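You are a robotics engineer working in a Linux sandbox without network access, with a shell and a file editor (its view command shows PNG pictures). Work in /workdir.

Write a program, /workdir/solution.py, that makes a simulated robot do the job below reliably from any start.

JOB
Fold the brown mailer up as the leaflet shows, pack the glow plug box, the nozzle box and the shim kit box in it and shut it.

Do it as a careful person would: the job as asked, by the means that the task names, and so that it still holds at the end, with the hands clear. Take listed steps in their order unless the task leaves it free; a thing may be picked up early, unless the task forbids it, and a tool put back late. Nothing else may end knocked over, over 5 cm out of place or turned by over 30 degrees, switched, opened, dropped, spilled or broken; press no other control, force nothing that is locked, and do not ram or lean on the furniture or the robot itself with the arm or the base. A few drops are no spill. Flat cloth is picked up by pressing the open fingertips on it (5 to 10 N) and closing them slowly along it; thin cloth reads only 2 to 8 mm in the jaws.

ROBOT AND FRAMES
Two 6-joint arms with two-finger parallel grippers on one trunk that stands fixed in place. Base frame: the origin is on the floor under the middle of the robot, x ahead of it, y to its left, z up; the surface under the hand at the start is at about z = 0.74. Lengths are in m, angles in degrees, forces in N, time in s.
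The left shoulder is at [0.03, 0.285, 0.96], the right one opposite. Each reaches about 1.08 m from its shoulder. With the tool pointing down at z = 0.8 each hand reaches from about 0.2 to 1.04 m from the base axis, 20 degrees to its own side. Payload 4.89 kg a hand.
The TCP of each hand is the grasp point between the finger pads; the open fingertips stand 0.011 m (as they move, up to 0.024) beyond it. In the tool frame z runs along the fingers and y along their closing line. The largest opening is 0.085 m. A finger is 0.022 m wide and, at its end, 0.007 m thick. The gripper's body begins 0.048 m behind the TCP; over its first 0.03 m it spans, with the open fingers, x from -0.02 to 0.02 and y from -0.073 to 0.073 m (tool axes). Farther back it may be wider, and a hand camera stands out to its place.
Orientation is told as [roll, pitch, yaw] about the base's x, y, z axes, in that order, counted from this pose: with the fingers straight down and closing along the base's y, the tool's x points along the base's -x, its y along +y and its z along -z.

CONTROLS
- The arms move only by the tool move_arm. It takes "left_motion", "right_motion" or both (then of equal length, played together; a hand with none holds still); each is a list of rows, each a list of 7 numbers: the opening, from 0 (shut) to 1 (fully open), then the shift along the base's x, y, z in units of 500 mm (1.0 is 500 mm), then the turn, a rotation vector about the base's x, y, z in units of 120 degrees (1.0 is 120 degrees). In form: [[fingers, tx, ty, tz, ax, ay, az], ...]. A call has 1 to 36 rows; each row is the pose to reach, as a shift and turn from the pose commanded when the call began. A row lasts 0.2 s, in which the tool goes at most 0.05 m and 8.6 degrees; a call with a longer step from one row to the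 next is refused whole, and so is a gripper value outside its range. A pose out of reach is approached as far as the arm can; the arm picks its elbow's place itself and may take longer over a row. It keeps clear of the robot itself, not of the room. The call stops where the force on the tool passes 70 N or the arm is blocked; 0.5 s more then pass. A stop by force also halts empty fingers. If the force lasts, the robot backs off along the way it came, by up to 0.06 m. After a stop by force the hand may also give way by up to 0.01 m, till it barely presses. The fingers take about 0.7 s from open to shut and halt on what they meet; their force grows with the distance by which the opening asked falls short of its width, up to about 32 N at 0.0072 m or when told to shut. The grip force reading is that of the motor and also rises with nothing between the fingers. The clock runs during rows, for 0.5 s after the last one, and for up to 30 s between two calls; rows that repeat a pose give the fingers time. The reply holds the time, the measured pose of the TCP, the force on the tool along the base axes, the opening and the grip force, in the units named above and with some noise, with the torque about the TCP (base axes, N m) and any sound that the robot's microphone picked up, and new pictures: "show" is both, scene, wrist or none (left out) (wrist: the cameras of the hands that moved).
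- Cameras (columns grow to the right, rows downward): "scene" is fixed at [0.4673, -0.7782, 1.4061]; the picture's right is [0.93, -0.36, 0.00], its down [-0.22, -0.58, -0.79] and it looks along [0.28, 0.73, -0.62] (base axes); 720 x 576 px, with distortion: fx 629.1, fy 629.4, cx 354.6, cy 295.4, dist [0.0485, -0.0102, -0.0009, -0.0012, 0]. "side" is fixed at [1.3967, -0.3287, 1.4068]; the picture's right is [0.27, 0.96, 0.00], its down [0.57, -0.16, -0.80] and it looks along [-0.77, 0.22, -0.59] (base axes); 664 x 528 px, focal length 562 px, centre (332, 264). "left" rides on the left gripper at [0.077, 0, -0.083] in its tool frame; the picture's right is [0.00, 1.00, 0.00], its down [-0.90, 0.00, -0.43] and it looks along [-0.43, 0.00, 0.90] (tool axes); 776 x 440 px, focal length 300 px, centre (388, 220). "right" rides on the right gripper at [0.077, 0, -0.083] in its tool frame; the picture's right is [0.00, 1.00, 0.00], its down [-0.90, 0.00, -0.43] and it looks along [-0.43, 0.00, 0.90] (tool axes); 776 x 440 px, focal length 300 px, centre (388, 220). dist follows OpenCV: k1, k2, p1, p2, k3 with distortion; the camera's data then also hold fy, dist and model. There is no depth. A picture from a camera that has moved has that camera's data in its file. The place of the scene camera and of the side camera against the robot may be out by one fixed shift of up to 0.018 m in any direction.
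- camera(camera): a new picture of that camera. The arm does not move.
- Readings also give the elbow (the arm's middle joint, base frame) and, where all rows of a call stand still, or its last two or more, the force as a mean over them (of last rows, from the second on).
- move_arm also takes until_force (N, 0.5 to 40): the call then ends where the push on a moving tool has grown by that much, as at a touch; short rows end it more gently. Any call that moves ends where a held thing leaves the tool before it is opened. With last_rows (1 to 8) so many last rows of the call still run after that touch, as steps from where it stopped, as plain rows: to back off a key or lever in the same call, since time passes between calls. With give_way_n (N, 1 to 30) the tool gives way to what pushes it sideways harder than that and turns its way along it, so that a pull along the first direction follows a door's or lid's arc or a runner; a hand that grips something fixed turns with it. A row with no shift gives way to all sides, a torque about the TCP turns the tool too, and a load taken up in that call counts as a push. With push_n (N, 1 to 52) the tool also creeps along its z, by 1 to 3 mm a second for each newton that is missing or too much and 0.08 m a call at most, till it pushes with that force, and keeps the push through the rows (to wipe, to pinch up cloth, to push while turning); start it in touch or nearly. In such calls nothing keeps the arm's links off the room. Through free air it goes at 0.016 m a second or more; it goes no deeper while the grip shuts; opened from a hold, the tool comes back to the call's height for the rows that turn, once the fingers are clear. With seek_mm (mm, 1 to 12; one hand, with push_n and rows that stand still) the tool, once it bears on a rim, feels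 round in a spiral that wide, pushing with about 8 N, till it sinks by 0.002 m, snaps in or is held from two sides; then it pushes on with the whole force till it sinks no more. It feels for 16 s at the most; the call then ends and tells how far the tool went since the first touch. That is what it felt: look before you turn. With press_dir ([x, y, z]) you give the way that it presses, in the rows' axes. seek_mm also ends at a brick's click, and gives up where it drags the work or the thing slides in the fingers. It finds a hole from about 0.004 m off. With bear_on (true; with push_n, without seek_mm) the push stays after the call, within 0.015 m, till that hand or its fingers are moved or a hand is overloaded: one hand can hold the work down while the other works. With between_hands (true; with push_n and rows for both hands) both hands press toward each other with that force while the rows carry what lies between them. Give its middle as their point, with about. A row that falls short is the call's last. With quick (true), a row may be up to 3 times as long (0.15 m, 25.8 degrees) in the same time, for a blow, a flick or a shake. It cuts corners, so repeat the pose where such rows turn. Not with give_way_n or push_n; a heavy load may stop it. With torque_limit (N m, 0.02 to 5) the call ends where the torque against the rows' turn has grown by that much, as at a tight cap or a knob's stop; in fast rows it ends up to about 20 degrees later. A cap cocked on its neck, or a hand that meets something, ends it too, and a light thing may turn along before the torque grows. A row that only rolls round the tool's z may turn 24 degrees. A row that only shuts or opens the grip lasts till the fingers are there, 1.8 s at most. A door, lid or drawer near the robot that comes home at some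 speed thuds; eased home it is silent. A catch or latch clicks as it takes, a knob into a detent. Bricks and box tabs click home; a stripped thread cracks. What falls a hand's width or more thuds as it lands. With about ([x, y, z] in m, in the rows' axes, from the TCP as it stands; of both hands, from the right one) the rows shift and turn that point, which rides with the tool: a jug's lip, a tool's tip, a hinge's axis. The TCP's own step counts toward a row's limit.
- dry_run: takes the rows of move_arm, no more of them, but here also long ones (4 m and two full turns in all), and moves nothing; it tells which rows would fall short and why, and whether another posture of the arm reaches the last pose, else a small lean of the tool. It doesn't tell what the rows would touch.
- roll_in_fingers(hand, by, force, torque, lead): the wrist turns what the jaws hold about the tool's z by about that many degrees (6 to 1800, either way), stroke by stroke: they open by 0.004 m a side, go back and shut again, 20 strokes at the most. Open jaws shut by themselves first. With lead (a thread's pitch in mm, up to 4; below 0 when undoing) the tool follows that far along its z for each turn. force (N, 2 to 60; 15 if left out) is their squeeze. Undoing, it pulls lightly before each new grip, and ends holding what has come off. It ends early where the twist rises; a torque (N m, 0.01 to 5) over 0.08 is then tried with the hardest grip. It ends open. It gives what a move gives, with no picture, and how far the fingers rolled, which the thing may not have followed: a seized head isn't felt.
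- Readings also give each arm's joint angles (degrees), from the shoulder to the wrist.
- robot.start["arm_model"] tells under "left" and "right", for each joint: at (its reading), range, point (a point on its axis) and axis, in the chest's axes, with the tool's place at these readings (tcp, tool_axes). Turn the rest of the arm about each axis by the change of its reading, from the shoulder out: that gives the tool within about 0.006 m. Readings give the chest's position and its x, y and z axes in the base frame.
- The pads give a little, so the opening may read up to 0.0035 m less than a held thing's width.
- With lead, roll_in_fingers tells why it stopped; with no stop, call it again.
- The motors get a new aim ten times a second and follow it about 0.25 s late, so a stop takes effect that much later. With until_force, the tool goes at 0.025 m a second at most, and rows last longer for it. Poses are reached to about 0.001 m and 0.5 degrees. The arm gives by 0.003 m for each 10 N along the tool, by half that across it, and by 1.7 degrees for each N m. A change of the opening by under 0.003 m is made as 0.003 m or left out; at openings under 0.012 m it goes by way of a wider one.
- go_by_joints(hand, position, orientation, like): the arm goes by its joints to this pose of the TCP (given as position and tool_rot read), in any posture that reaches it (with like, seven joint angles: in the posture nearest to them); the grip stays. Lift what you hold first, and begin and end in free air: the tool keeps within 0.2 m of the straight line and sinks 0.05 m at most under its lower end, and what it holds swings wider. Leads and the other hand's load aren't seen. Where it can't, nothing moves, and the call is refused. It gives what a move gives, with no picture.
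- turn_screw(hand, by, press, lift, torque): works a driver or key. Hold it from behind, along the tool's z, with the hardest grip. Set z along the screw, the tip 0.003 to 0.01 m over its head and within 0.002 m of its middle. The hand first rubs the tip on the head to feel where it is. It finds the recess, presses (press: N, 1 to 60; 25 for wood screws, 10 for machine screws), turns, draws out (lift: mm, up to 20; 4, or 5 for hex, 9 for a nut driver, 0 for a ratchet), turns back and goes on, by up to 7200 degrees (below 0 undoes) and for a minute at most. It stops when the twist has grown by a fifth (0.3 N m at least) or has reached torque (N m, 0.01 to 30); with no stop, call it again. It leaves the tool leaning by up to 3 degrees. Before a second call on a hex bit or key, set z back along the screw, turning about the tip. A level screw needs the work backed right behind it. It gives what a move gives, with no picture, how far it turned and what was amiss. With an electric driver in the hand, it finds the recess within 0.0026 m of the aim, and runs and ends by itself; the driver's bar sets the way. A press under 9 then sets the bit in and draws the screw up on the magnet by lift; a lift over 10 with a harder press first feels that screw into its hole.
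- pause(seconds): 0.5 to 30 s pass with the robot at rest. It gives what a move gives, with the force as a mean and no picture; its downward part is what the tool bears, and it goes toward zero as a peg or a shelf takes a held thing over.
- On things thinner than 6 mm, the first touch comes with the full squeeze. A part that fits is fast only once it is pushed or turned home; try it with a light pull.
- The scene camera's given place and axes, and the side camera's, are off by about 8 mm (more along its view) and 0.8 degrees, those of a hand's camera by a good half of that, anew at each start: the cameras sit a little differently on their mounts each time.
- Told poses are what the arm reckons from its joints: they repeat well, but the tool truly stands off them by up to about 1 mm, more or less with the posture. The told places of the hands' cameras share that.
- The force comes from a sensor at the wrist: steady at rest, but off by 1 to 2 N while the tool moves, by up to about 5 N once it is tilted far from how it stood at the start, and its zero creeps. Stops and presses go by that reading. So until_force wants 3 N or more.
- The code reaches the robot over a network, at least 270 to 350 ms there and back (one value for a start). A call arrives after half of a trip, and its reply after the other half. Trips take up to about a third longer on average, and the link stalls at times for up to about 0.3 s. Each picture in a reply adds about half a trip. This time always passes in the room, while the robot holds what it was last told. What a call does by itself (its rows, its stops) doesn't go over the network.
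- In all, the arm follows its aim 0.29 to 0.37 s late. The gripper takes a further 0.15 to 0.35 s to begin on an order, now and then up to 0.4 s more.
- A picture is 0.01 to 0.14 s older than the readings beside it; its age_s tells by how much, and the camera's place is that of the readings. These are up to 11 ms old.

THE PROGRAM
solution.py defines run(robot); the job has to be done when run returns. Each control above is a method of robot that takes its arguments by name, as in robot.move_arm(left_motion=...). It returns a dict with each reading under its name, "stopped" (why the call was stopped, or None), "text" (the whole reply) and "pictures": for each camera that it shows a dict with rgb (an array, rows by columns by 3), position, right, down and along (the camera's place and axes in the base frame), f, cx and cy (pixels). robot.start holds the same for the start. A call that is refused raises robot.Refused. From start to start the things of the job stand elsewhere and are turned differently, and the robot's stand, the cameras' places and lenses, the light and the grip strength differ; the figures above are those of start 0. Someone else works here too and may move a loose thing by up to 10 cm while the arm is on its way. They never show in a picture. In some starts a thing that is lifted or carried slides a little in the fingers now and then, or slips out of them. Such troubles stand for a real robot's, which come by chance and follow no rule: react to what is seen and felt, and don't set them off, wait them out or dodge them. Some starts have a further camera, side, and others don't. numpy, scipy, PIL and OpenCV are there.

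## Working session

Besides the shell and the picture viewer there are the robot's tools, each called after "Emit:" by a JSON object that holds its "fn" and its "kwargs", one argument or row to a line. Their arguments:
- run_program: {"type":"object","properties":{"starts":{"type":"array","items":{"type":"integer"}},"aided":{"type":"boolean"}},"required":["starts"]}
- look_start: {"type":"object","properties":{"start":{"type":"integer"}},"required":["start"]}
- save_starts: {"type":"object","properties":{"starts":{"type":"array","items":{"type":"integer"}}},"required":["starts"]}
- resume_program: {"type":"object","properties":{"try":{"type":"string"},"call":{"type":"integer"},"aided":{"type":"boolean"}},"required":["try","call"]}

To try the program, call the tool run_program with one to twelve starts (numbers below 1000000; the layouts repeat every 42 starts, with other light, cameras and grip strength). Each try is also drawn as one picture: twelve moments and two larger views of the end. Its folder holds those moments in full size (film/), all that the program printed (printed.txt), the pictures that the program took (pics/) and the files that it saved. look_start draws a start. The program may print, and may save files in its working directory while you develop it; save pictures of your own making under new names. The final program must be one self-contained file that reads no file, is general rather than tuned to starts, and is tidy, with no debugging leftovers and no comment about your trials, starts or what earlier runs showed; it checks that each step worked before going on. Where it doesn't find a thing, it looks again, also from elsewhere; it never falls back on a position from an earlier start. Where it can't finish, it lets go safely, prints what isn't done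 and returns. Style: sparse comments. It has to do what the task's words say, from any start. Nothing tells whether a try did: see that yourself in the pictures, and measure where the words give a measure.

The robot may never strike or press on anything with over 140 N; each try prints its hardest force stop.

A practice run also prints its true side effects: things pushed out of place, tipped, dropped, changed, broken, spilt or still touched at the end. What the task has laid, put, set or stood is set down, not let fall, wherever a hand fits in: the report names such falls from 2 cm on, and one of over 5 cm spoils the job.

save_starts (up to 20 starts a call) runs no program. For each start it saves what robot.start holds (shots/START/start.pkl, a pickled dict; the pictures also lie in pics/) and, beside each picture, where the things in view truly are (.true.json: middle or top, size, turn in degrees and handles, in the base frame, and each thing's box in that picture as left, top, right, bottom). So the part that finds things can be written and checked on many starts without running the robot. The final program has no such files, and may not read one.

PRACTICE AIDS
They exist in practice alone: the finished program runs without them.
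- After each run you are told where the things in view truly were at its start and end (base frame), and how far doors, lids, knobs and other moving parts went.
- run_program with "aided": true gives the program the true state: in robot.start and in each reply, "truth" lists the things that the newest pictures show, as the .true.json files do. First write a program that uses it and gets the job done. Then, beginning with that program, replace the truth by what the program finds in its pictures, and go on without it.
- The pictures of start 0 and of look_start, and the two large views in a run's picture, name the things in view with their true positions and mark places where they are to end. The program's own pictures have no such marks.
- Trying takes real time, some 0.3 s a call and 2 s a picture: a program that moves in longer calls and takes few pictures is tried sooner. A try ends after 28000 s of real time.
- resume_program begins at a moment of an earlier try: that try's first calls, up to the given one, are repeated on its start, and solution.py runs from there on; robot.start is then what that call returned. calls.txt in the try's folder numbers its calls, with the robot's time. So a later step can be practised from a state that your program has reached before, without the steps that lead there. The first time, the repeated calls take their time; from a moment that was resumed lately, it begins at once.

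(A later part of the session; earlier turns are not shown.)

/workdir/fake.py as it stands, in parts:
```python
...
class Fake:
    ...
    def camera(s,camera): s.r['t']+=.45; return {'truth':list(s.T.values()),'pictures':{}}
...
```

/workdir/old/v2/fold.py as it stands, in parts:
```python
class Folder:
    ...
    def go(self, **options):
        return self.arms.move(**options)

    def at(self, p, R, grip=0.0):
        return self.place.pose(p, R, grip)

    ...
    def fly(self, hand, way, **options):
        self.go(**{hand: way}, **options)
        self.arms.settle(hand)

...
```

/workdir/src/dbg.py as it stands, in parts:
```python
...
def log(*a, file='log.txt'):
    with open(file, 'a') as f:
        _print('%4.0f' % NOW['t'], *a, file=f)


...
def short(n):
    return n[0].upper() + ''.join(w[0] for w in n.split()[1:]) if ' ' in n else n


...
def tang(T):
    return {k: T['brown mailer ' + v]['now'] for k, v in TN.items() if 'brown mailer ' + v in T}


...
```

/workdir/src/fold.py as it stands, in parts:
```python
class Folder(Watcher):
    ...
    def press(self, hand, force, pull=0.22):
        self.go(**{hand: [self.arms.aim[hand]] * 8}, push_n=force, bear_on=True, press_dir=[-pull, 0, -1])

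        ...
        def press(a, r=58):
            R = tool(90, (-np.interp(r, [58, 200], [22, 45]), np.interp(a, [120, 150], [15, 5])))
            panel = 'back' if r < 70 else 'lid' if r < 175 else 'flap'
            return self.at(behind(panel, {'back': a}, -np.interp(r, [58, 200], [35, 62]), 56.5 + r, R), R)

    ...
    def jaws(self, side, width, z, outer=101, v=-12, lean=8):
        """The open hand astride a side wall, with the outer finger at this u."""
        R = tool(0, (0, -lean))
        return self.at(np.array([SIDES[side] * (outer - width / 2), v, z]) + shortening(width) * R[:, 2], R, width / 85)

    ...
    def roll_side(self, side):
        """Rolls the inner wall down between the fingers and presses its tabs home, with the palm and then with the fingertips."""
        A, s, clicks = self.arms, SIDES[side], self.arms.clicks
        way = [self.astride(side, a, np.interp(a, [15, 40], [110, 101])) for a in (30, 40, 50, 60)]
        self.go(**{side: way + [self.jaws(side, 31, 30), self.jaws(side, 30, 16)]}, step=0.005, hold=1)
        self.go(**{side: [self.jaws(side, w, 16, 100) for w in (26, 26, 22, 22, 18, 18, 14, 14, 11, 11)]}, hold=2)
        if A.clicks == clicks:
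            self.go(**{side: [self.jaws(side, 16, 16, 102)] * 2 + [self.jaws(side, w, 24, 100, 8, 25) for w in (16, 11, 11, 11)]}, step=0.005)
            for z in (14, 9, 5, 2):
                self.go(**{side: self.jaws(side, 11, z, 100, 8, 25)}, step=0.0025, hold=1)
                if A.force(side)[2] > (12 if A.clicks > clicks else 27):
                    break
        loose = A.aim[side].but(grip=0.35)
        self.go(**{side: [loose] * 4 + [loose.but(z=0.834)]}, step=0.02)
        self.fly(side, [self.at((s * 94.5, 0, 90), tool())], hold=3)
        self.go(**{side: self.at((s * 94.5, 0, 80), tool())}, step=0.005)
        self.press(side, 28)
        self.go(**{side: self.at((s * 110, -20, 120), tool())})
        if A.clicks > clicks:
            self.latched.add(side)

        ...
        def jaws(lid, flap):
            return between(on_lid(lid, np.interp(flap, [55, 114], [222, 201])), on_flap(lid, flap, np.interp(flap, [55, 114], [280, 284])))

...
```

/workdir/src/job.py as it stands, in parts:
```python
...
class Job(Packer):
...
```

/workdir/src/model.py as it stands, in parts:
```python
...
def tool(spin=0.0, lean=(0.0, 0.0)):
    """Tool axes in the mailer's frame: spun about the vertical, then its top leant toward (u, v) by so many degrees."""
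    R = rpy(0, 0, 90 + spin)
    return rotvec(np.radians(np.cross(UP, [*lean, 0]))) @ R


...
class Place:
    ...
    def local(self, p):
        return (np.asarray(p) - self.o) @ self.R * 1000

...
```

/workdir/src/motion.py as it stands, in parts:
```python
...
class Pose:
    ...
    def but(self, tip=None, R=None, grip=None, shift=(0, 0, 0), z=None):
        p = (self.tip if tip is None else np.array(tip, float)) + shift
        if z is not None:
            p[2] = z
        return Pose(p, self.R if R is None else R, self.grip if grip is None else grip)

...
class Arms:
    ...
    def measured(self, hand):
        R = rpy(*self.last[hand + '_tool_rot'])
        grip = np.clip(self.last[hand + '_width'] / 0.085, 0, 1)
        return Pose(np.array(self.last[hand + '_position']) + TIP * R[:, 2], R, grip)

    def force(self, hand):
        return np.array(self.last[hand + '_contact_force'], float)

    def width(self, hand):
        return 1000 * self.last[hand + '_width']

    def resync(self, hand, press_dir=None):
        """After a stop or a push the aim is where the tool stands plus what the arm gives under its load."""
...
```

```bash
cd /workdir && cat src/dbg.py src/r2.py; cat b.sh
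```

```text
import json, sys, time, traceback
np.set_printoptions(precision=1, suppress=True, linewidth=200)
LENIENT = True
TN = {'front': 'front wall', 'back': 'back wall', 'lid': 'lid', 'flap': 'tuck flap'}
for _s in HANDS:
    for _k, _v in {'front ear': 'front ear', 'back ear': 'back ear', 'outer': 'outer wall', 'top': 'wall top', 'inner': 'inner wall', 'wing': 'lid wing'}.items():
        TN[_s + ' ' + _k] = _s + ' ' + _v
NOW = {'t': 0, 'n': 0, 'job': None}


def log(*a, file='log.txt'):
    with open(file, 'a') as f:
        _print('%4.0f' % NOW['t'], *a, file=f)


_print = print


def print(*a):
    _print('%.0f s:' % NOW['t'], *a)
    log('PRINT', *a)


def short(n):
    return n[0].upper() + ''.join(w[0] for w in n.split()[1:]) if ' ' in n else n


def callers():
    skip = ('move', 'play', '_w_play', 'fly', '<lambda>', '<listcomp>', '<genexpr>', 'run', 'attempt', 'insist', 'views', 'view', '_w_view', 'callers', '_w_look', '<module>')
    return '/'.join([f.name for f in traceback.extract_stack() if f.name not in skip and f.name in NAMES][-3:])


def truth_of(views):
    return {t['name']: t for v in views for t in (getattr(v, 'truth', None) or [])}


def tang(T):
    return {k: T['brown mailer ' + v]['now'] for k, v in TN.items() if 'brown mailer ' + v in T}


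def tplace(T):
    m = T['brown mailer']
    yaw, est = m['yaw'], []
    for a, b in (('left outer wall', 'right outer wall'), ('left front ear', 'right front ear'), ('left back ear', 'right back ear')):
        if 'brown mailer ' + a in T and 'brown mailer ' + b in T:
            d = np.array(T['brown mailer ' + b]['pivot']) - T['brown mailer ' + a]['pivot']
            est.append(np.degrees(np.arctan2(d[1], d[0])))
    if est:
        yaw += np.clip(np.mean([wrap(e - yaw) for e in est]), -0.5, 0.5)
    return Place(m['centre'][0], m['centre'][1], yaw)


def diff(a, b, period=360):
    return np.r_[b.local(a.o)[:2], wrap(a.yaw - b.yaw, period)]


def show(p):
    return '(%.0f,%.0f,%.1f)' % (p.o[0] * 1000, p.o[1] * 1000, p.yaw)


def _wrap(owner, name):
    def deco(f):
        old = getattr(owner, name) if owner else globals()[name]
        new = lambda *a, **k: f(old, *a, **k)
        setattr(owner, name, new) if owner else globals().__setitem__(name, new)
    return deco


@_wrap(Arms, 'play')
def _w_play(old, A, rows, options):
    stop = old(A, rows, options)
    r = A.last
    NOW['t'], NOW['n'] = r['t'], NOW['n'] + 1
    M = NOW['job'].place if NOW['job'] else HOME
    s = '#%d %s' % (NOW['n'], callers())
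    for h in HANDS:
        if h in rows[0] or np.linalg.norm(A.force(h)) > 4:
            s += ' %s%s F%s w%.1f' % (h[0].upper() if h in rows[0] else h[0], M.local(A.measured(h).tip), M.R.T @ A.force(h), A.width(h))
    extra = [l for l in r['text'].split('\n') if not l.startswith(('t:', 'left_', 'right_', 'chest', 'stopped', 'left joints', 'right joints')) and l.strip()]
    if stop:
        s += ' STOP:' + stop[:90]
    if extra:
        s += ' ' + ' / '.join(extra)[:160]
    log(s, file='moves.txt')
    if stop and 'left the tool' not in stop or r.get('heard') or 'leant' in r['text']:
        log(s)
    return stop


@_wrap(Watcher, '__init__')
def _w_init(old, W, robot):
    old(W, robot)
    NOW['job'] = W


def _w_view(W, hand):
    reply = W.arms.robot.camera(camera=hand)
    NOW['n'] += 1
    picture = reply['pictures'][hand]
    v = View(picture, W.cameras[hand], W.arms.measured(hand), W.arms.measured(OTHER[hand]))
    v.truth, v.n = reply.get('truth'), NOW['n']
    with open('views.jsonl', 'a') as f:
        f.write(json.dumps({'n': v.n, 'tag': callers(), 'hand': hand, 't': NOW['t'], 'truth': v.truth, 'position': np.array(picture['position']).tolist(),
                            'hands': {h: (W.arms.measured(h).tip.tolist(), W.arms.measured(h).R.tolist(), W.arms.measured(h).grip) for h in HANDS},
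                            'cast': v.camera.cast.tolist(), 'mount': v.camera.mount.tolist(), 'place': [*W.place.o[:2], W.place.yaw],
                            'angles': {k: float(a) for k, a in W.angles.items()}, 'unsure': W.unsure,
                            'goods': {k: [*p.o[:2], p.yaw, p.o[2]] for k, p in W.goods.items()}}) + '\n')
    return v


Watcher.view = _w_view


@_wrap(None, 'read_mailer')
def _w_read(old, views, place, angles, unsure):
    p, ang, share = old(views, place, angles, unsure)
    T = truth_of(views)
    TA = tang(T)
    s = 'LOOK v%d %s %s %.2f' % (views[0].n, callers(), show(p), share)
    if 'brown mailer' in T:
        s += ' err%s' % diff(p, tplace(T))
    names = [n for n in PANELS if n in unsure or n in TA and abs(TA[n] - ang[n]) > 8 or n.endswith(('top', 'inner')) and n.split()[0] + ' outer' in unsure]
    s += ' ' + ' '.join('%s=%.1f' % (short(n), ang[n]) + ('/%.1f' % TA[n] if n in TA else '') for n in names)
    if LENIENT and 'brown mailer' in T and (p.apart(tplace(T), 100) > 7 or share < 0.42 or any(abs(TA[n] - ang[n]) > 9 for n in unsure if n in TA)):
        s += ' VISION MISS'
        p, ang, share = tplace(T), {**ang, **TA}, 0.9
    log(s)
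    return p, ang, share


@_wrap(None, 'search_box')
def _w_search_box(old, *a):
    place, NOW['score'] = old(*a)
    NOW['share'] = []
    return place, NOW['score']


@_wrap(None, 'fit_box')
def _w_fit_box(old, *a, **k):
    place, share = old(*a, **k)
    NOW.setdefault('share', []).append(share)
    return place, share


@_wrap(None, 'find_box')
def _w_find_box(old, views, name, around, reach, *a):
    p = old(views, name, around, reach, *a)
    T = truth_of(views)
    s = 'BOX v%d %s %s %s %.2f+%.2f' % (views[0].n, callers(), name[:4], show(p) if p else None, NOW['score'], max(NOW['share']))
    if name in T:
        t = Place(*T[name]['centre'][:2], T[name]['yaw'], around[2])
        there = np.all(np.abs(t.o - around)[:2] < reach) and abs(T[name]['centre'][2] - GOODS[name][2] / 2000 - around[2]) < 0.005
        s += ' err%s' % diff(p, t, 180) if p else ' true%s z%.3f tilt %s' % (show(t), T[name]['centre'][2], T[name].get('tilt'))
        if LENIENT and (there != bool(p) or p and p.apart(t, 40) > (20 if reach[0] > 0.2 else 12)):
            s += ' VISION MISS'
            p = t if there else None
    if reach[0] < 0.2 or 'MISS' in s or p is None or name not in NOW['job'].goods or p.apart(NOW['job'].goods[name]) > 12:
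        log(s)
    return p


@_wrap(None, 'find_blank')
def _w_find_blank(old, views):
    p = old(views)
    T = truth_of(views)
    log('BLANK v%d' % views[0].n, show(p) if p else None, '%.2f' % NOW['fit'], 'err%s' % diff(p, tplace(T)) if p and 'brown mailer' in T else '')
    return p


@_wrap(None, 'fit_mailer')
def _w_fit_mailer(old, views, *a, **k):
    r = old(views, *a, **k)
    NOW['fit'] = r[2]
    if len(views) > 4:
        T = truth_of(views)
        log('CALIBRATED', show(r[0]), '%.2f' % r[2], 'err%s' % diff(r[0], tplace(T)) if 'brown mailer' in T else '')
    return r


NAMES = {n for c in (Watcher, Folder, Packer, Job) for n in vars(c)}


def run(robot):
    job = Job(robot)
    A = job.arms
    A.aim['left'].grip = 0.0
    A.resync('left', [-0.22, 0, -1])
    job.place = Place(0.626, 0.1200, 268.9)
    self, side = job, 'right'

    def N(tag):
        T = {t['name']: t for c in ('scene', 'right') for t in robot.camera(camera=c)['truth']}
        log(tag, 'w%.1f g%.0f' % (A.width(side), A.last['right_finger_force']), self.place.local(A.measured(side).tip), A.force(side), {short(k): a for k, a in tang(T).items() if k[0] in 'rb' and 'wing' not in k})
    N('start')
    for w in (22, 14, 11):
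        self.go(right=[self.jaws(side, w, 16, 100)] * 3, hold=2)
        N('w%d' % w)
    self.go(right=self.jaws(side, 10, 16, 100).but(grip=0), hold=4)
    N('full')
    for z in (13, 10, 7):
        self.go(right=self.jaws(side, 10, z, 100).but(grip=0), step=0.002, hold=1)
        N('z%d' % z)
    loose = A.aim[side].but(grip=0.35)
    self.go(right=[loose] * 4 + [loose.but(z=0.834)], step=0.02)
    N('open')
#!/bin/bash
cd /workdir; files=""; for f in "$@"; do files="$files src/$f.py"; done; cat $files > solution.py; python3 -m py_compile solution.py; date
```

```bash
cd /workdir && for s in 7 13 34 5; do echo == $s; grep -n "roll_side" runs/038_start$s/moves.txt | head -24 | sed -e 's/fold_tray\/fold_side\///' | cut -c1-190; done
```

```text
== 7
178: 542 #211 roll_side l[-63.9 -56.9  34.8] F[-1.3 -0.3 14.5] w2.8 R[ 85.3 -12.   29.2] F[0.4 0.  4. ] w30.4 STOP:stopped in row 11 (right hand): the held thing left the tool; the commanded
179: 544 #212 roll_side l[-63.9 -56.9  34.8] F[-1.3 -0.2 14.6] w2.8 R[ 86.2 -11.9  16.9] F[ 1.  -1.9  1.8] w30.4
180: 548 #213 roll_side l[-63.8 -56.9  34.8] F[-0.4 -0.2 14.6] w2.8 R[ 94.1 -11.6  18.9] F[-2.5 -0.6  4.3] w13.2
181: 552 #214 roll_side l[-63.8 -56.8  34.7] F[-0.8 -0.1 14.3] w3.2 R[94.4  8.7 25. ] F[1.1 0.  1. ] w20.4 STOP:stopped in row 10 (right hand): the held thing left the tool; the commanded po
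182: 553 #215 roll_side l[-63.8 -56.8  34.7] F[-0.9 -0.1 14.5] w3.2 R[94.8  8.1 24.2] F[ 0.7 -0.1  0.9] w11.6
183: 555 #216 roll_side l[-63.8 -56.8  34.7] F[-0.7  0.1 14.6] w3.2 R[94.9  7.7 16.1] F[0.6 0.4 5.9] w11.2 heard: click, click
184: 557 #217 roll_side l[-63.8 -56.8  34.7] F[-0.6  0.7 13.9] w3.2 R[94.7  7.5 15.7] F[ 2.  -0.7 14.4] w11.6
185: 561 #218 roll_side l[-63.8 -56.8  34.7] F[-1.1  0.3 13.9] w3.2 R[94.7  7.7 94.8] F[1.  0.7 0.1] w29.6
186: 563 #219 roll_side l[-63.8 -56.8  34.7] F[-0.5 -0.  14.3] w3.2 R[94.5 -0.5 90.2] F[0.4 0.2 0.1] w0.0
187: 565 #220 roll_side l[-63.8 -56.8  34.7] F[-0.7 -0.1 14.3] w3.2 R[94.5 -0.5 80. ] F[0.4 0.3 0.7] w0.0
188: 567 #221 fold_side/roll_side/press l[-63.8 -56.8  34.7] F[-0.6  1.1 13.4] w3.2 R[93.5 -1.  75.5] F[ 0.9  2.3 27.5] w0.0
189: 569 #222 roll_side l[-63.7 -57.2  34.6] F[ 1.   0.3 14.6] w3.2 R[111.5 -20.8 119.1] F[ 0.4  0.3 -0.1] w0.0
211: 633 #247 roll_side L[-85.7 -12.   17.1] F[0.3 0.2 1.3] w30.0 r[ 64.2 -56.3  36.4] F[ 0.9  0.7 13.5] w2.8
212: 637 #248 roll_side L[-92.9 -12.4  18.7] F[ 3.7 -1.8  4.3] w15.2 r[ 63.5 -56.3  36.2] F[-0.4  1.1 15.3] w2.8
213: 641 #249 roll_side L[-94.1   8.2  25.2] F[ 0.3 -0.3 -0.5] w12.8 r[ 63.5 -56.2  36.2] F[ 0.2  0.3 16. ] w3.2
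214: 642 #250 roll_side L[-94.7   7.9  19.9] F[-1.6 -0.1  0.2] w10.8 r[ 63.6 -56.2  36.1] F[ 0.1  0.8 14.8] w3.2 STOP:stopped in row 3 (left hand): the held thing left the tool; the commande
215: 644 #251 roll_side L[-95.    7.6  15.8] F[-0.2 -2.8  3.3] w10.4 r[ 63.6 -56.2  36.1] F[-0.   1.3 15. ] w3.2 heard: click, click
216: 645 #252 roll_side L[-94.8   7.3  15. ] F[-0.2 -2.4 13.6] w10.8 r[ 63.6 -56.3  36.1] F[-0.3  1.5 14.3] w3.2
217: 649 #253 roll_side L[-95.3   7.2  93.5] F[ 0.3  0.6 -0.8] w29.6 r[ 63.6 -56.3  36.1] F[ 0.1  1.1 14.8] w3.2
218: 652 #254 roll_side L[-95.   -0.7  89.8] F[-0.   0.9 -0.2] w0.0 r[ 63.6 -56.3  36. ] F[-0.  1. 15.] w3.2
219: 653 #255 roll_side L[-95.1  -0.   79.9] F[-0.6  0.6 -0.3] w0.0 r[ 63.7 -56.3  36. ] F[ 0.2  0.2 15.1] w3.2
220: 656 #256 fold_side/roll_side/press L[-94.   -1.6  74.8] F[-0.3  0.8 27.8] w0.0 r[ 63.7 -56.2  36. ] F[-0.6  1.9 14.1] w3.2
221: 657 #257 roll_side L[-110.9  -20.1  120.2] F[-0.3  0.8 -1. ] w0.0 r[ 63.7 -56.3  36. ] F[ 0.3  0.9 14.7] w3.2
== 13
177: 551 #210 roll_side l[-64.3 -56.7  36.4] F[-0.4 -1.3 14.8] w2.7 R[ 85.8 -11.9  15.3] F[ 0.  -0.2 -0.5] w30.9
178: 555 #211 roll_side l[-64.3 -56.7  36.4] F[ 0.1 -0.9 14.5] w2.7 R[ 92.8 -12.5  17.1] F[-2.6 -2.   3.1] w13.6
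179: 558 #212 roll_side l[-64.3 -56.6  36.4] F[-0.1 -0.5 14.4] w2.7 R[93.4  7.1 23.4] F[-1.3 -2.5 -0.1] w12.9
180: 560 #213 roll_side l[-64.3 -56.6  36.4] F[ 0.2 -0.5 14. ] w2.7 R[93.1  8.5 17.3] F[-1.8 -1.5  6.8] w12.9
181: 562 #214 roll_side l[-64.3 -56.7  36.4] F[ 0.1 -0.1 13.7] w2.7 R[93.2  8.4 16.8] F[-0.3 -3.5 16. ] w12.2
182: 564 #215 roll_side l[-64.3 -56.7  36.4] F[-0.2 -0.1 13.5] w2.7 R[93.2  8.4 16.6] F[ 0.8 -4.2 22.2] w12.2
183: 565 #216 roll_side l[-64.3 -56.7  36.3] F[-0.2 -0.5 15.8] w2.7 R[93.2  8.3 16.3] F[ 2.1 -5.1 28.9] w12.2
184: 569 #217 roll_side l[-64.3 -56.6  36.3] F[-0.1 -0.9 14.6] w2.7 R[94.5  8.3 93.5] F[ 0.8 -0.7 -0.5] w29.9
185: 572 #218 roll_side l[-64.2 -56.6  36.3] F[-0.2 -1.1 14.5] w2.7 R[93.9  0.  89.3] F[ 0.2 -0.6 -0.7] w0.0
186: 573 #219 roll_side l[-64.2 -56.6  36.3] F[ 0.  -1.  14.5] w2.7 R[94.2 -0.8 79.3] F[-0.3 -0.8 -0.7] w0.0
187: 576 #220 fold_side/roll_side/press l[-64.3 -56.9  36.3] F[ 0.4  0.8 15.7] w2.7 R[93.8 -0.7 77.1] F[ 2.4  1.  28.6] w0.0
188: 577 #221 roll_side l[-64.3 -56.8  36.3] F[-0.7 -0.9 14.3] w2.7 R[110.6 -19.7 120.1] F[ 0.6 -0.5 -0.6] w0.0
208: 642 #245 roll_side l[-63.8 -56.8  36.5] F[ 0.  -2.  14.9] w2.7 R[ 86.3 -12.1  15.4] F[ 1.6 -0.3  1.2] w29.6
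209: 645 #246 roll_side l[-63.8 -56.8  36.5] F[ 0.2 -1.7 14.7] w2.7 R[ 94.2 -12.4  16.1] F[-1.3 -2.4  1.8] w12.9
210: 648 #247 roll_side l[-63.8 -56.7  36.5] F[ 0.6 -1.5 14.9] w2.7 R[94.5  7.8 23.8] F[-0.7 -1.5 -0.1] w12.2
211: 650 #248 roll_side l[-63.8 -56.7  36.5] F[ 0.  -1.7 14.6] w2.7 R[94.5  8.4 16.9] F[-2.1 -1.1  5.2] w12.2
212: 652 #249 roll_side l[-63.8 -56.7  36.5] F[-0.2 -0.7 14. ] w2.7 R[94.6  8.6 16.1] F[-0.6 -2.1 14.7] w12.2
213: 654 #250 roll_side l[-63.8 -56.7  36.5] F[ 0.1 -0.7 13.9] w2.7 R[94.6  8.6 15.8] F[ 0.6 -3.5 21.4] w12.2
214: 655 #251 roll_side l[-63.8 -56.7  36.5] F[-0.1 -1.1 16.1] w2.7 R[94.6  8.5 15.6] F[ 1.9 -4.2 27.6] w12.2
215: 660 #252 roll_side l[-63.8 -56.6  36.5] F[-0.4 -1.8 14.6] w2.7 R[95.1  7.5 93.4] F[ 0.6 -0.8 -0.2] w29.9
216: 662 #253 roll_side l[-63.8 -56.6  36.5] F[ 0.2 -1.7 14.7] w2.7 R[95.3  0.2 89.7] F[-0.1 -0.5 -0.7] w0.0
217: 663 #254 roll_side l[-63.8 -56.6  36.5] F[ 0.3 -1.7 15.1] w2.7 R[94.6 -0.2 80.1] F[ 0.6 -0.3 -0.6] w0.0
218: 666 #255 fold_side/roll_side/press l[-63.8 -56.8  36.4] F[ 0.9  0.4 15.8] w2.7 R[94.5 -0.4 76.9] F[ 2.   2.3 25.9] w0.0
219: 667 #256 roll_side l[-63.8 -56.9  36.4] F[ 0.  -0.1 16. ] w2.7 R[111.  -20.4 119. ] F[ 0.2 -0.7 -0.7] w0.0
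== 34
159: 496 #188 roll_side l[-63.8 -56.4  36.2] F[ 3.1  2.  14.8] w2.8 R[ 85.6 -12.7  16.5] F[-1.5 -0.3  0.5] w31.6
160: 499 #189 roll_side l[-63.8 -56.1  36.2] F[ 1.2 -0.7 15.1] w2.8 R[ 93.8 -12.3  16.2] F[-2.2  0.7 -0.8] w10.0 STOP:stopped in row 12 (right hand): the held thing left the tool; the comman
161: 501 #190 roll_side l[-63.8 -56.1  36.1] F[ 1.2 -0.6 15.6] w2.8 R[ 93.8 -11.4  15.5] F[-1.4  0.2 -0.4] w11.2
162: 504 #191 roll_side l[-63.9 -56.1  36. ] F[ 1.5 -0.3 14.8] w2.8 R[ 94.3 -12.   93.1] F[-0.1 -0.2 -0.6] w30.0
163: 506 #192 roll_side l[-63.9 -56.   36. ] F[ 1.   0.1 14.3] w2.8 R[94.5  0.5 89.8] F[-0.1 -0.2 -0.8] w0.0
164: 507 #193 roll_side l[-64. -56.  36.] F[ 0.7  0.1 14.5] w2.8 R[94.7  0.1 79.9] F[-0.1  0.7  0.3] w0.0
165: 510 #194 fold_side/roll_side/press l[-64.  -56.2  36. ] F[ 0.1  2.2 13.4] w2.8 R[93.1 -0.5 75.5] F[ 1.8  1.9 29. ] w0.0
166: 511 #195 roll_side l[-63.8 -56.3  35.9] F[-1.6 -0.3 17.1] w2.8 R[111.  -20.6 119.7] F[ 0.2  0.1 -0.5] w0.0
188: 577 #220 roll_side L[-85.6 -11.6  14.8] F[0.4 0.6 2.8] w31.2 r[ 64.  -56.8  36.3] F[ 0.7 -0.1 14.3] w2.8
189: 580 #221 roll_side L[-94.6 -11.6  14.8] F[-1.7  0.4 -0.1] w10.8 r[ 64.2 -56.6  36. ] F[ 1.1 -0.  14.1] w2.8 STOP:stopped in row 12 (left hand): the held thing left the tool; the command
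190: 581 #222 roll_side L[-94.6 -11.8  15.9] F[-0.2  0.   1.1] w10.4 r[ 64.2 -56.6  36. ] F[ 3.9 -1.4 15.3] w2.8 heard: click, click
191: 584 #223 roll_side L[-94.9 -12.3  93.8] F[0.  0.2 0.6] w29.6 r[ 64.2 -56.7  35.9] F[ 1.2  1.2 17. ] w2.8
192: 586 #224 roll_side L[-94.4   0.4  90.1] F[ 0.1 -0.3  0.4] w0.0 r[ 64.2 -56.7  35.9] F[-0.4  1.9 13.6] w2.8
193: 587 #225 roll_side L[-94.5  -0.3  80.1] F[-0.1  0.3  0.7] w0.0 r[ 64.1 -56.6  35.9] F[-0.2  0.2 15.6] w2.8
194: 590 #226 fold_side/roll_side/press L[-94.1  -0.9  74.8] F[ 0.2 -0.3 28.4] w0.0 r[ 64.2 -56.7  35.9] F[-0.7  1.2 13.8] w2.8
195: 591 #227 roll_side L[-110.3  -20.2  121.3] F[ 0.1 -0.1  0. ] w0.0 r[ 64.  -56.6  35.9] F[-0.5  0.3 13.5] w2.8
== 5
189: 564 #224 roll_side l[-63.6 -57.1  34.7] F[ 1.6  1.5 15.9] w2.7 R[ 85.3 -11.8  16.4] F[ 0.2 -0.9  3.7] w29.6
190: 567 #225 roll_side l[-63.5 -57.1  34.6] F[ 1.8  1.3 15.7] w2.7 R[ 93.8 -12.2  17.2] F[-2.  -1.3  5.5] w12.9
191: 571 #226 roll_side l[-63.7 -57.1  34.6] F[ 1.   0.9 15.9] w2.7 R[93.7  8.4 23.5] F[-0.2 -0.7 -0.2] w12.1
192: 573 #227 roll_side l[-63.7 -57.1  34.6] F[ 1.2  1.3 15.3] w2.7 R[93.7  8.7 17.5] F[ 0.9 -1.4  8.9] w12.1
193: 574 #228 roll_side l[-63.7 -57.1  34.6] F[ 1.2  2.  14.5] w2.7 R[93.6  8.7 17. ] F[ 2.5 -3.1 18. ] w12.1
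194: 576 #229 roll_side l[-63.7 -57.1  34.6] F[ 0.9  2.2 14.7] w2.7 R[93.7  8.4 16.9] F[ 4.  -4.1 26.4] w12.1
195: 577 #230 roll_side l[-63.7 -57.2  34.6] F[ 0.8  2.3 14.3] w2.7 R[93.7  8.4 16.8] F[ 4.8 -4.3 30.7] w12.1
196: 581 #231 roll_side l[-63.7 -57.1  34.6] F[ 0.8  1.2 15.5] w2.7 R[93.4  8.2 93.5] F[-0.1 -1.  -0.6] w29.6
197: 583 #232 roll_side l[-63.8 -57.1  34.6] F[ 1.3  1.  15.7] w2.7 R[93.8  0.1 89.8] F[ 0.3 -0.8  0.2] w0.0
198: 585 #233 roll_side l[-63.8 -57.1  34.6] F[ 0.8  1.4 15.9] w2.7 R[93.9 -0.6 79.6] F[ 0.4 -0.6  0. ] w0.0
199: 587 #234 fold_side/roll_side/press l[-63.8 -57.2  34.6] F[-2.6  1.1 14.9] w2.7 R[93.3 -0.6 77.7] F[ 2.9  0.1 27.8] w0.0
200: 588 #235 roll_side l[-63.8 -57.   34.5] F[-2.8  0.8 16.1] w2.7 R[110.8 -19.5 120.1] F[ 0.5 -0.6  0. ] w0.0
219: 649 #258 roll_side l[-64.  -56.7  35.6] F[ 0.6 -1.  16.1] w2.7 R[ 86.7 -12.1  15.8] F[ 1.5 -0.6  2. ] w31.2
220: 652 #259 roll_side l[-64.1 -56.8  35.6] F[ 0.4 -0.7 16.1] w2.7 R[ 95.1 -11.8  15.9] F[-1.4 -2.2  1.8] w12.1
221: 656 #260 roll_side l[-64.2 -56.6  35.5] F[ 0.9 -0.2 14.6] w2.7 R[94.9  8.4 23.7] F[-0.2 -1.1 -0.8] w11.7
222: 658 #261 roll_side l[-64.1 -56.6  35.5] F[ 0.3 -0.7 15.4] w2.7 R[95.1  8.2 17.6] F[ 0.7 -1.1  8.4] w12.1
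223: 659 #262 roll_side l[-64.1 -56.7  35.5] F[ 0.3 -0.2 15.1] w2.7 R[95.   8.1 16.9] F[ 2.2 -2.6 18.1] w12.1
224: 660 #263 roll_side l[-64.1 -56.7  35.4] F[ 0.2  0.3 14.3] w2.7 R[94.9  8.1 16.7] F[ 3.5 -3.8 24.3] w12.1
225: 662 #264 roll_side l[-64.1 -56.8  35.4] F[ 0.4  0.5 14.1] w2.7 R[94.8  7.9 16.3] F[ 3.9 -5.2 30.7] w11.7
226: 666 #265 roll_side l[-64.2 -56.6  35.4] F[ 1.3 -0.2 14.4] w2.7 R[95.4  8.4 93.9] F[-0.4 -0.7 -0.4] w29.6
227: 668 #266 roll_side l[-64.2 -56.6  35.3] F[ 1.4  0.1 15. ] w2.7 R[95.3  0.2 90.2] F[-0.1 -0.5  0.1] w0.0
228: 670 #267 roll_side l[-64.2 -56.6  35.3] F[ 1.2 -0.1 14.7] w2.7 R[95.1 -0.2 80.2] F[-0.3 -0.8  0.3] w0.0
229: 672 #268 fold_side/roll_side/press l[-64.2 -57.   35.3] F[-1.3  2.3 14.4] w2.7 R[94.6 -0.5 77.7] F[ 3.3 -0.8 28. ] w0.0
230: 674 #269 roll_side l[-64.1 -57.   35.2] F[-1.1  1.4 14.7] w2.7 R[111.1 -20.3 119.6] F[-0.2 -0.6 -0.2] w0.0
```

```bash
cd /workdir && cat runs/038_start13/log.txt | cut -c1-220 | tail -30; cat src/res.py src/r1.py
```

```text
1081 BOX v429 fill/pack/grasp glow (770,440,-0.0) 0.94+1.00 err[ 0.3 -0.4 -0. ]
1083 BOX v431 fill/pack/grasp glow (771,440,-0.0) 0.90+1.00 err[-0.7  0.  -0. ]
1086 BOX v433 fill/pack/grasp glow (771,440,0.0) 0.80+0.98 err[-0.8 -0.4  0. ]
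1098 LOOK v438 pack/confirm/look (619,116,268.4) 0.73 err[-0.9  0.5 -0.6] 
1124 LOOK v449 fill/look (619,116,268.4) 0.78 err[-0.8  0.3 -0.1] 
1124 BOX v449 fill/is_packed glow (609,116,88.2) 0.95+1.00 err[-0.3 -0.3 -0.8]
1144 LOOK v458 hold_front/confirm/look (620,115,268.8) 0.78 err[0.6 0.4 0. ] 
1177 LOOK v470 close/look (620,116,268.7) 0.76 err[ 0.2  0.3 -0.1] Lw=89.5/89.9
1197 LOOK v478 hold_front/confirm/look (621,116,268.7) 0.83 err[-0.3  0.7 -0.1] 
1230 LOOK v490 close/look (621,116,268.6) 0.73 err[ 0.3  0.7 -0.1] Rw=90.3/90.5
1244 LOOK v497 hold_rim/confirm/look (621,115,268.6) 0.70 err[ 0.5  0.7 -0.4] 
1263 LOOK v503 shut/confirm/look (621,115,268.4) 0.66 err[-0.2 -0.1  0.4] lid=-4.2/-4.4 flap=50.7/51.3
1306 LOOK v519 close/look (617,110,268.2) 0.68 err[-0.4  0.5 -0.1] lid=83.4/91.4 flap=90.3 Lw=90.0/89.8 Rw=90.0/90.5
1323 LOOK v527 hold_rim/confirm/look (618,110,268.1) 0.66 err[-0.1  0.6  0.1] lid=82.6/91.3
1327 #528 close/open_lid/crease_flap L[-51.  -59.5 281.7] F[5.1 1.2 0.9] w67.3 r[ 92.4 -48.5  75.9] F[ 0.9  2.8 23. ] w0.0 STOP:the left hand fell short of its aim left hand out of reach, approached as far as the arm can
1327 PRINT Trying again: the left hand fell short of its aim
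1339 LOOK v533 close/look (615,105,268.3) 0.76 err[-0.  -0.2 -0.2] lid=93.7/91.3 flap=90.0
1355 LOOK v541 hold_rim/confirm/look (615,105,268.2) 0.88 err[-0.1  0.9  0.2] 
1360 #542 close/open_lid/crease_flap L[-56.4 -48.4 280.3] F[4.5 0.5 0.2] w68.3 r[ 92.  -47.9  76. ] F[ 0.1  2.8 21.2] w0.0 STOP:the left hand fell short of its aim left hand out of reach, approached as far as the arm can
1360 PRINT Trying again: the left hand fell short of its aim
1371 LOOK v547 close/look (612,100,268.3) 0.85 err[-0.1  0.2  0.1] lid=94.8/91.2 flap=90.0
1388 LOOK v555 hold_rim/confirm/look (612,100,268.2) 0.88 err[0.1 0.2 0.2] 
1392 #556 close/open_lid/crease_flap L[-60.1 -48.  279.9] F[4.5 0.9 0.5] w68.3 r[ 92.9 -48.4  75.8] F[-0.   4.2 21.7] w0.0 STOP:the left hand fell short of its aim left hand out of reach, approached as far as the arm can
1392 PRINT Trying again: the left hand fell short of its aim
1404 LOOK v561 close/look (609,95,268.5) 0.85 err[-0.2  0.1  0. ] lid=94.5/91.1 flap=90.0
1421 LOOK v569 hold_rim/confirm/look (609,95,268.5) 0.88 err[ 0.1  0.3 -0.5] 
1425 #570 close/open_lid/crease_flap L[-61.4 -45.5 280.9] F[3.9 0.5 0. ] w68.3 r[ 92.7 -48.8  75.8] F[ 0.1  0.7 21.4] w0.0 STOP:the left hand fell short of its aim left hand out of reach, approached as far as the arm can
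1425 PRINT Trying again: the left hand fell short of its aim
1437 LOOK v575 close/look (607,91,268.6) 0.89 err[0.5 0.9 0.1] lid=94.4/91.1 flap=89.8
1437 PRINT Not done: shutting the mailer (the lid does not open again).


def resumed(robot, grips=(None, None)):
    A = Arms(robot)
    for h, g in zip(HANDS, grips):
        if g is not None:
            A.aim[h].grip = g
        if A.force(h)[2] > 6:
            A.resync(h, [-0.22, 0, -1])
    return A


def run(robot):
    F = Folder(Arms(robot), true_frame(robot.start))
    goods = true_goods(truth_of(robot.start))
    stage_a(F, goods)
    stage_b(F)
    stage_c(F, goods)
    stage_d(F)
    stage_e(F)
```

```bash
cd /workdir && python3 - <<'E'
import re
s=open('src/fold.py').read()
old=s[s.index("        self.go(**{side: [self.jaws(side, w, 16, 100) for w in (26, 26"):s.index("        loose = A.aim[side].but(grip=0.35)")]
new='''        self.go(**{side: [self.jaws(side, w, 16, 100) for w in (26, 26, 22, 22, 18, 18, 14, 14, 11, 11)]})
        self.go(**{side: A.aim[side].but(grip=0)}, hold=3)
        if A.clicks == clicks:
            self.go(**{side: [self.jaws(side, 16, 16, 102)] * 2 + [self.jaws(side, w, 24, 100, 8, 25) for w in (16, 10, 10, 10)]}, step=0.005)
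            for z in (14, 9, 5, 2):
                self.go(**{side: self.jaws(side, 10, z, 100, 8, 25)}, step=0.0025, hold=1)
                if A.force(side)[2] > (12 if A.clicks > clicks else 27):
                    break
'''
s=s.replace(old,new)
open('src/fold.py','w').write(s)
E
cat > src/r2.py <<'E'


def run(robot):
    job = Job(robot)
    A = job.arms
    A.aim['left'].grip = 0.0
    A.resync('left', [-0.22, 0, -1])
    job.place = Place(0.626, 0.1200, 268.9)
    self, side = job, 'right'
    s, clicks = 1, 0

    def N(tag):
        T = {t['name']: t for c in ('scene', 'right') for t in robot.camera(camera=c)['truth']}
        log(tag, 'w%.1f g%.0f' % (A.width(side), A.last['right_finger_force']), self.place.local(A.measured(side).tip), A.force(side), {short(k): a for k, a in tang(T).items() if k[0] in 'rb' and 'wing' not in k})
    N('start')
    self.go(**{side: [self.jaws(side, w, 16, 100) for w in (26, 26, 22, 22, 18, 18, 14, 14, 11, 11)]})
    self.go(**{side: A.aim[side].but(grip=0)}, hold=3)
    N('full')
    if A.clicks == clicks:
        self.go(**{side: [self.jaws(side, 16, 16, 102)] * 2 + [self.jaws(side, w, 24, 100, 8, 25) for w in (16, 10, 10, 10)]}, step=0.005)
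        N('regrip')
        for z in (14, 9, 5, 2):
            self.go(**{side: self.jaws(side, 10, z, 100, 8, 25)}, step=0.0025, hold=1)
            N('z%d' % z)
            if A.force(side)[2] > (12 if A.clicks > clicks else 27):
                break
    loose = A.aim[side].but(grip=0.35)
    self.go(**{side: [loose] * 4 + [loose.but(z=0.834)]}, step=0.02)
    N('open')
    self.fly(side, [self.at((s * 94.5, 0, 90), tool())], hold=3)
    self.go(**{side: self.at((s * 94.5, 0, 80), tool())}, step=0.005)
    self.press(side, 28)
    self.go(**{side: self.at((s * 110, -20, 120), tool())})
    N('end')
E
./b.sh motion model plan eyes watch fold job dbg r2
```

```text
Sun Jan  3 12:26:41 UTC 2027
```

Emit:
{"fn": "resume_program", "kwargs": {
  "try": "038_start5",
  "call": 224,
  "aided": true
}}

```text
start 5: the program ran to its end; ended at 596 s after 25 calls; force stops 0; side effects: pk mailer front is still touched; picture: runs/040_start5/film.png
truly, at the start (base frame, m): brown mailer middle [0.655, 0.027, 0.741], turned 116.0 degrees; glow plug box middle [0.891, 0.236, 0.748], turned 35.0 degrees; brown mailer inside top [0.652, 0.026, 0.743], turned 116.0 degrees; nozzle box middle [0.672, -0.505, 0.748], turned -141.0 degrees; shim kit box middle [0.737, -0.291, 0.748], turned -16.0 degrees; brown mailer right wall top middle [0.579, 0.185, 0.741], turned to 0.0 degrees (shut 90.0, open 0.0); brown mailer right inner wall middle [0.562, 0.22, 0.741], turned to 0.0 degrees (shut 90.0, open 0.0); brown mailer right outer wall middle [0.596, 0.149, 0.741], turned to -0.0 degrees (shut 90.0, open 0.0); brown mailer right front ear middle [0.685, 0.176, 0.741], turned to -0.0 degrees (shut 90.0, open 0.0); brown mailer right back ear middle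 [0.52, 0.096, 0.741], turned to 0.0 degrees (shut 90.0, open 0.0); brown mailer left lid wing middle [0.54, -0.155, 0.741], turned to 0.0 degrees (shut 90.0, open 0.0); brown mailer front wall middle [0.739, 0.068, 0.741], turned to 0.0 degrees (shut 90.0, open 0.0); brown mailer back wall middle [0.572, -0.013, 0.741], turned to -0.0 degrees (shut 90.0, open 0.0); brown mailer right lid wing middle [0.44, 0.05, 0.741], turned to 0.0 degrees (shut 90.0, open 0.0); brown mailer left back ear middle [0.625, -0.121, 0.741], turned to 0.0 degrees (shut 90.0, open 0.0); brown mailer left inner wall middle [0.749, -0.165, 0.741], turned to 0.0 degrees (shut 90.0, open 0.0)
truly, at the end (base frame, m): brown mailer middle [0.624, 0.119, 0.742], turned -91.0 degrees; glow plug box middle [0.771, 0.44, 0.748], turned 0.0 degrees; brown mailer inside top [0.628, 0.119, 0.743], turned -91.0 degrees; nozzle box middle [0.672, -0.505, 0.748], turned -141.0 degrees; shim kit box middle [0.737, -0.291, 0.748], turned -16.0 degrees; brown mailer left front ear middle [0.594, 0.216, 0.777], turned to 86.7 degrees (shut 90.0, open 0.0); brown mailer front wall middle [0.568, 0.12, 0.778], turned to 90.2 degrees (shut 90.0, open 0.0); brown mailer right wall top middle [0.623, 0.024, 0.814], turned to 93.7 degrees (shut 90.0, open 0.0); brown mailer right lid wing middle [0.684, 0.005, 0.869], turned to 0.1 degrees (shut 90.0, open 0.0); brown mailer left back ear middle [0.657, 0.215, 0.777], turned to 87.3 degrees (shut 90.0, open 0.0); brown mailer left outer wall middle [0.625, 0.254, 0.742], turned to 0.5 degrees (shut 90.0, open 0.0); brown mailer right outer wall middle [0.623, 0.021, 0.778], turned to 89.6 degrees (shut 90.0, open 0.0); brown mailer right front ear middle [0.592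, 0.025, 0.777], turned to 89.5 degrees (shut 90.0, open 0.0); brown mailer right inner wall middle [0.623, 0.028, 0.778], turned to 85.7 degrees (shut 90.0, open 0.0); brown mailer back wall middle [0.682, 0.119, 0.778], turned to 88.1 degrees (shut 90.0, open 0.0); brown mailer left wall top middle [0.626, 0.294, 0.742], turned to 0.4 degrees (shut 90.0, open 0.0)
truly, parts that move: brown mailer right wall top turns from 90 (shut) to 0 (open) degrees: 0 at the start, 0 to 98.2 on the way, 93.7 at the end; brown mailer right inner wall turns from 90 (shut) to 0 (open) degrees: 0 at the start, 0 to 110.1 on the way, 85.7 at the end; brown mailer right outer wall turns from 90 (shut) to 0 (open) degrees: -0 at the start, -0 to 90.3 on the way, 89.6 at the end; brown mailer right front ear turns from 90 (shut) to 0 (open) degrees: -0 at the start, -0 to 90 on the way, 89.5 at the end; brown mailer right back ear turns from 90 (shut) to 0 (open) degrees: 0 at the start, 0 to 92.2 on the way, 92.2 at the end; brown mailer left lid wing turns from 90 (shut) to 0 (open) degrees: 0 at the start, 0 to 0 on the way, 0 at the end; brown mailer front wall turns from 90 (shut) to 0 (open) degrees: 0 at the start, 0 to 90.2 on the way, 90.2 at the end; brown mailer back wall turns from 90 (shut) to 0 (open) degrees: -0 at the start, -0 to 88.1 on the way, 88.1 at the end
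```

```bash
cd /workdir && cat runs/040_start5/log.txt | cut -c1-220
```

```text
   0 start w29.6 g2 [ 86.4 -12.6  16.4] [-0.9 -0.2  3.7] {'back': 86.2, 'Rfe': 90.0, 'Ro': 90.3, 'Rt': 98.2, 'Ri': 62.7}
 570 full w9.4 g20 [ 96.  -12.3  16.6] [-0.5 -2.9  6.9] {'back': 86.2, 'Rfe': 89.7, 'Ro': 90.1, 'Rt': 70.0, 'Ri': 110.1}
 574 regrip w10.5 g1 [95.5  7.4 22.2] [-1.6 -0.6 -0.3] {'back': 86.2, 'Rfe': 89.5, 'Ro': 89.7, 'Rt': 77.6, 'Ri': 101.7}
 577 #4  l[-62.2 -58.4  34.5] F[-2.7  0.7 13.6] w2.7 R[95.3  8.  16.2] F[ 1.2 -1.6  7.9] w10.5 heard: click, click
 577 z14 w10.5 g1 [95.3  8.  16.2] [-1.6 -1.2  7.9] {'back': 88.0, 'Rfe': 89.5, 'Ro': 89.8, 'Rt': 80.4, 'Ri': 98.9}
 579 z9 w10.9 g2 [95.1  8.2 15.5] [-2.7 -2.3 15.9] {'back': 88.0, 'Rfe': 89.5, 'Ro': 89.9, 'Rt': 86.2, 'Ri': 94.1}
 584 open w29.6 g0 [95.1  7.5 92.7] [-0.8  0.2 -0.3] {'back': 88.0, 'Rfe': 89.5, 'Ro': 89.6, 'Rt': 86.1, 'Ri': 93.3}
 595 end w0.0 g28 [111.9 -19.9 120.2] [-0.4 -0.1  0. ] {'back': 88.1, 'Rfe': 89.5, 'Ro': 89.6, 'Rt': 93.7, 'Ri': 85.7}
```

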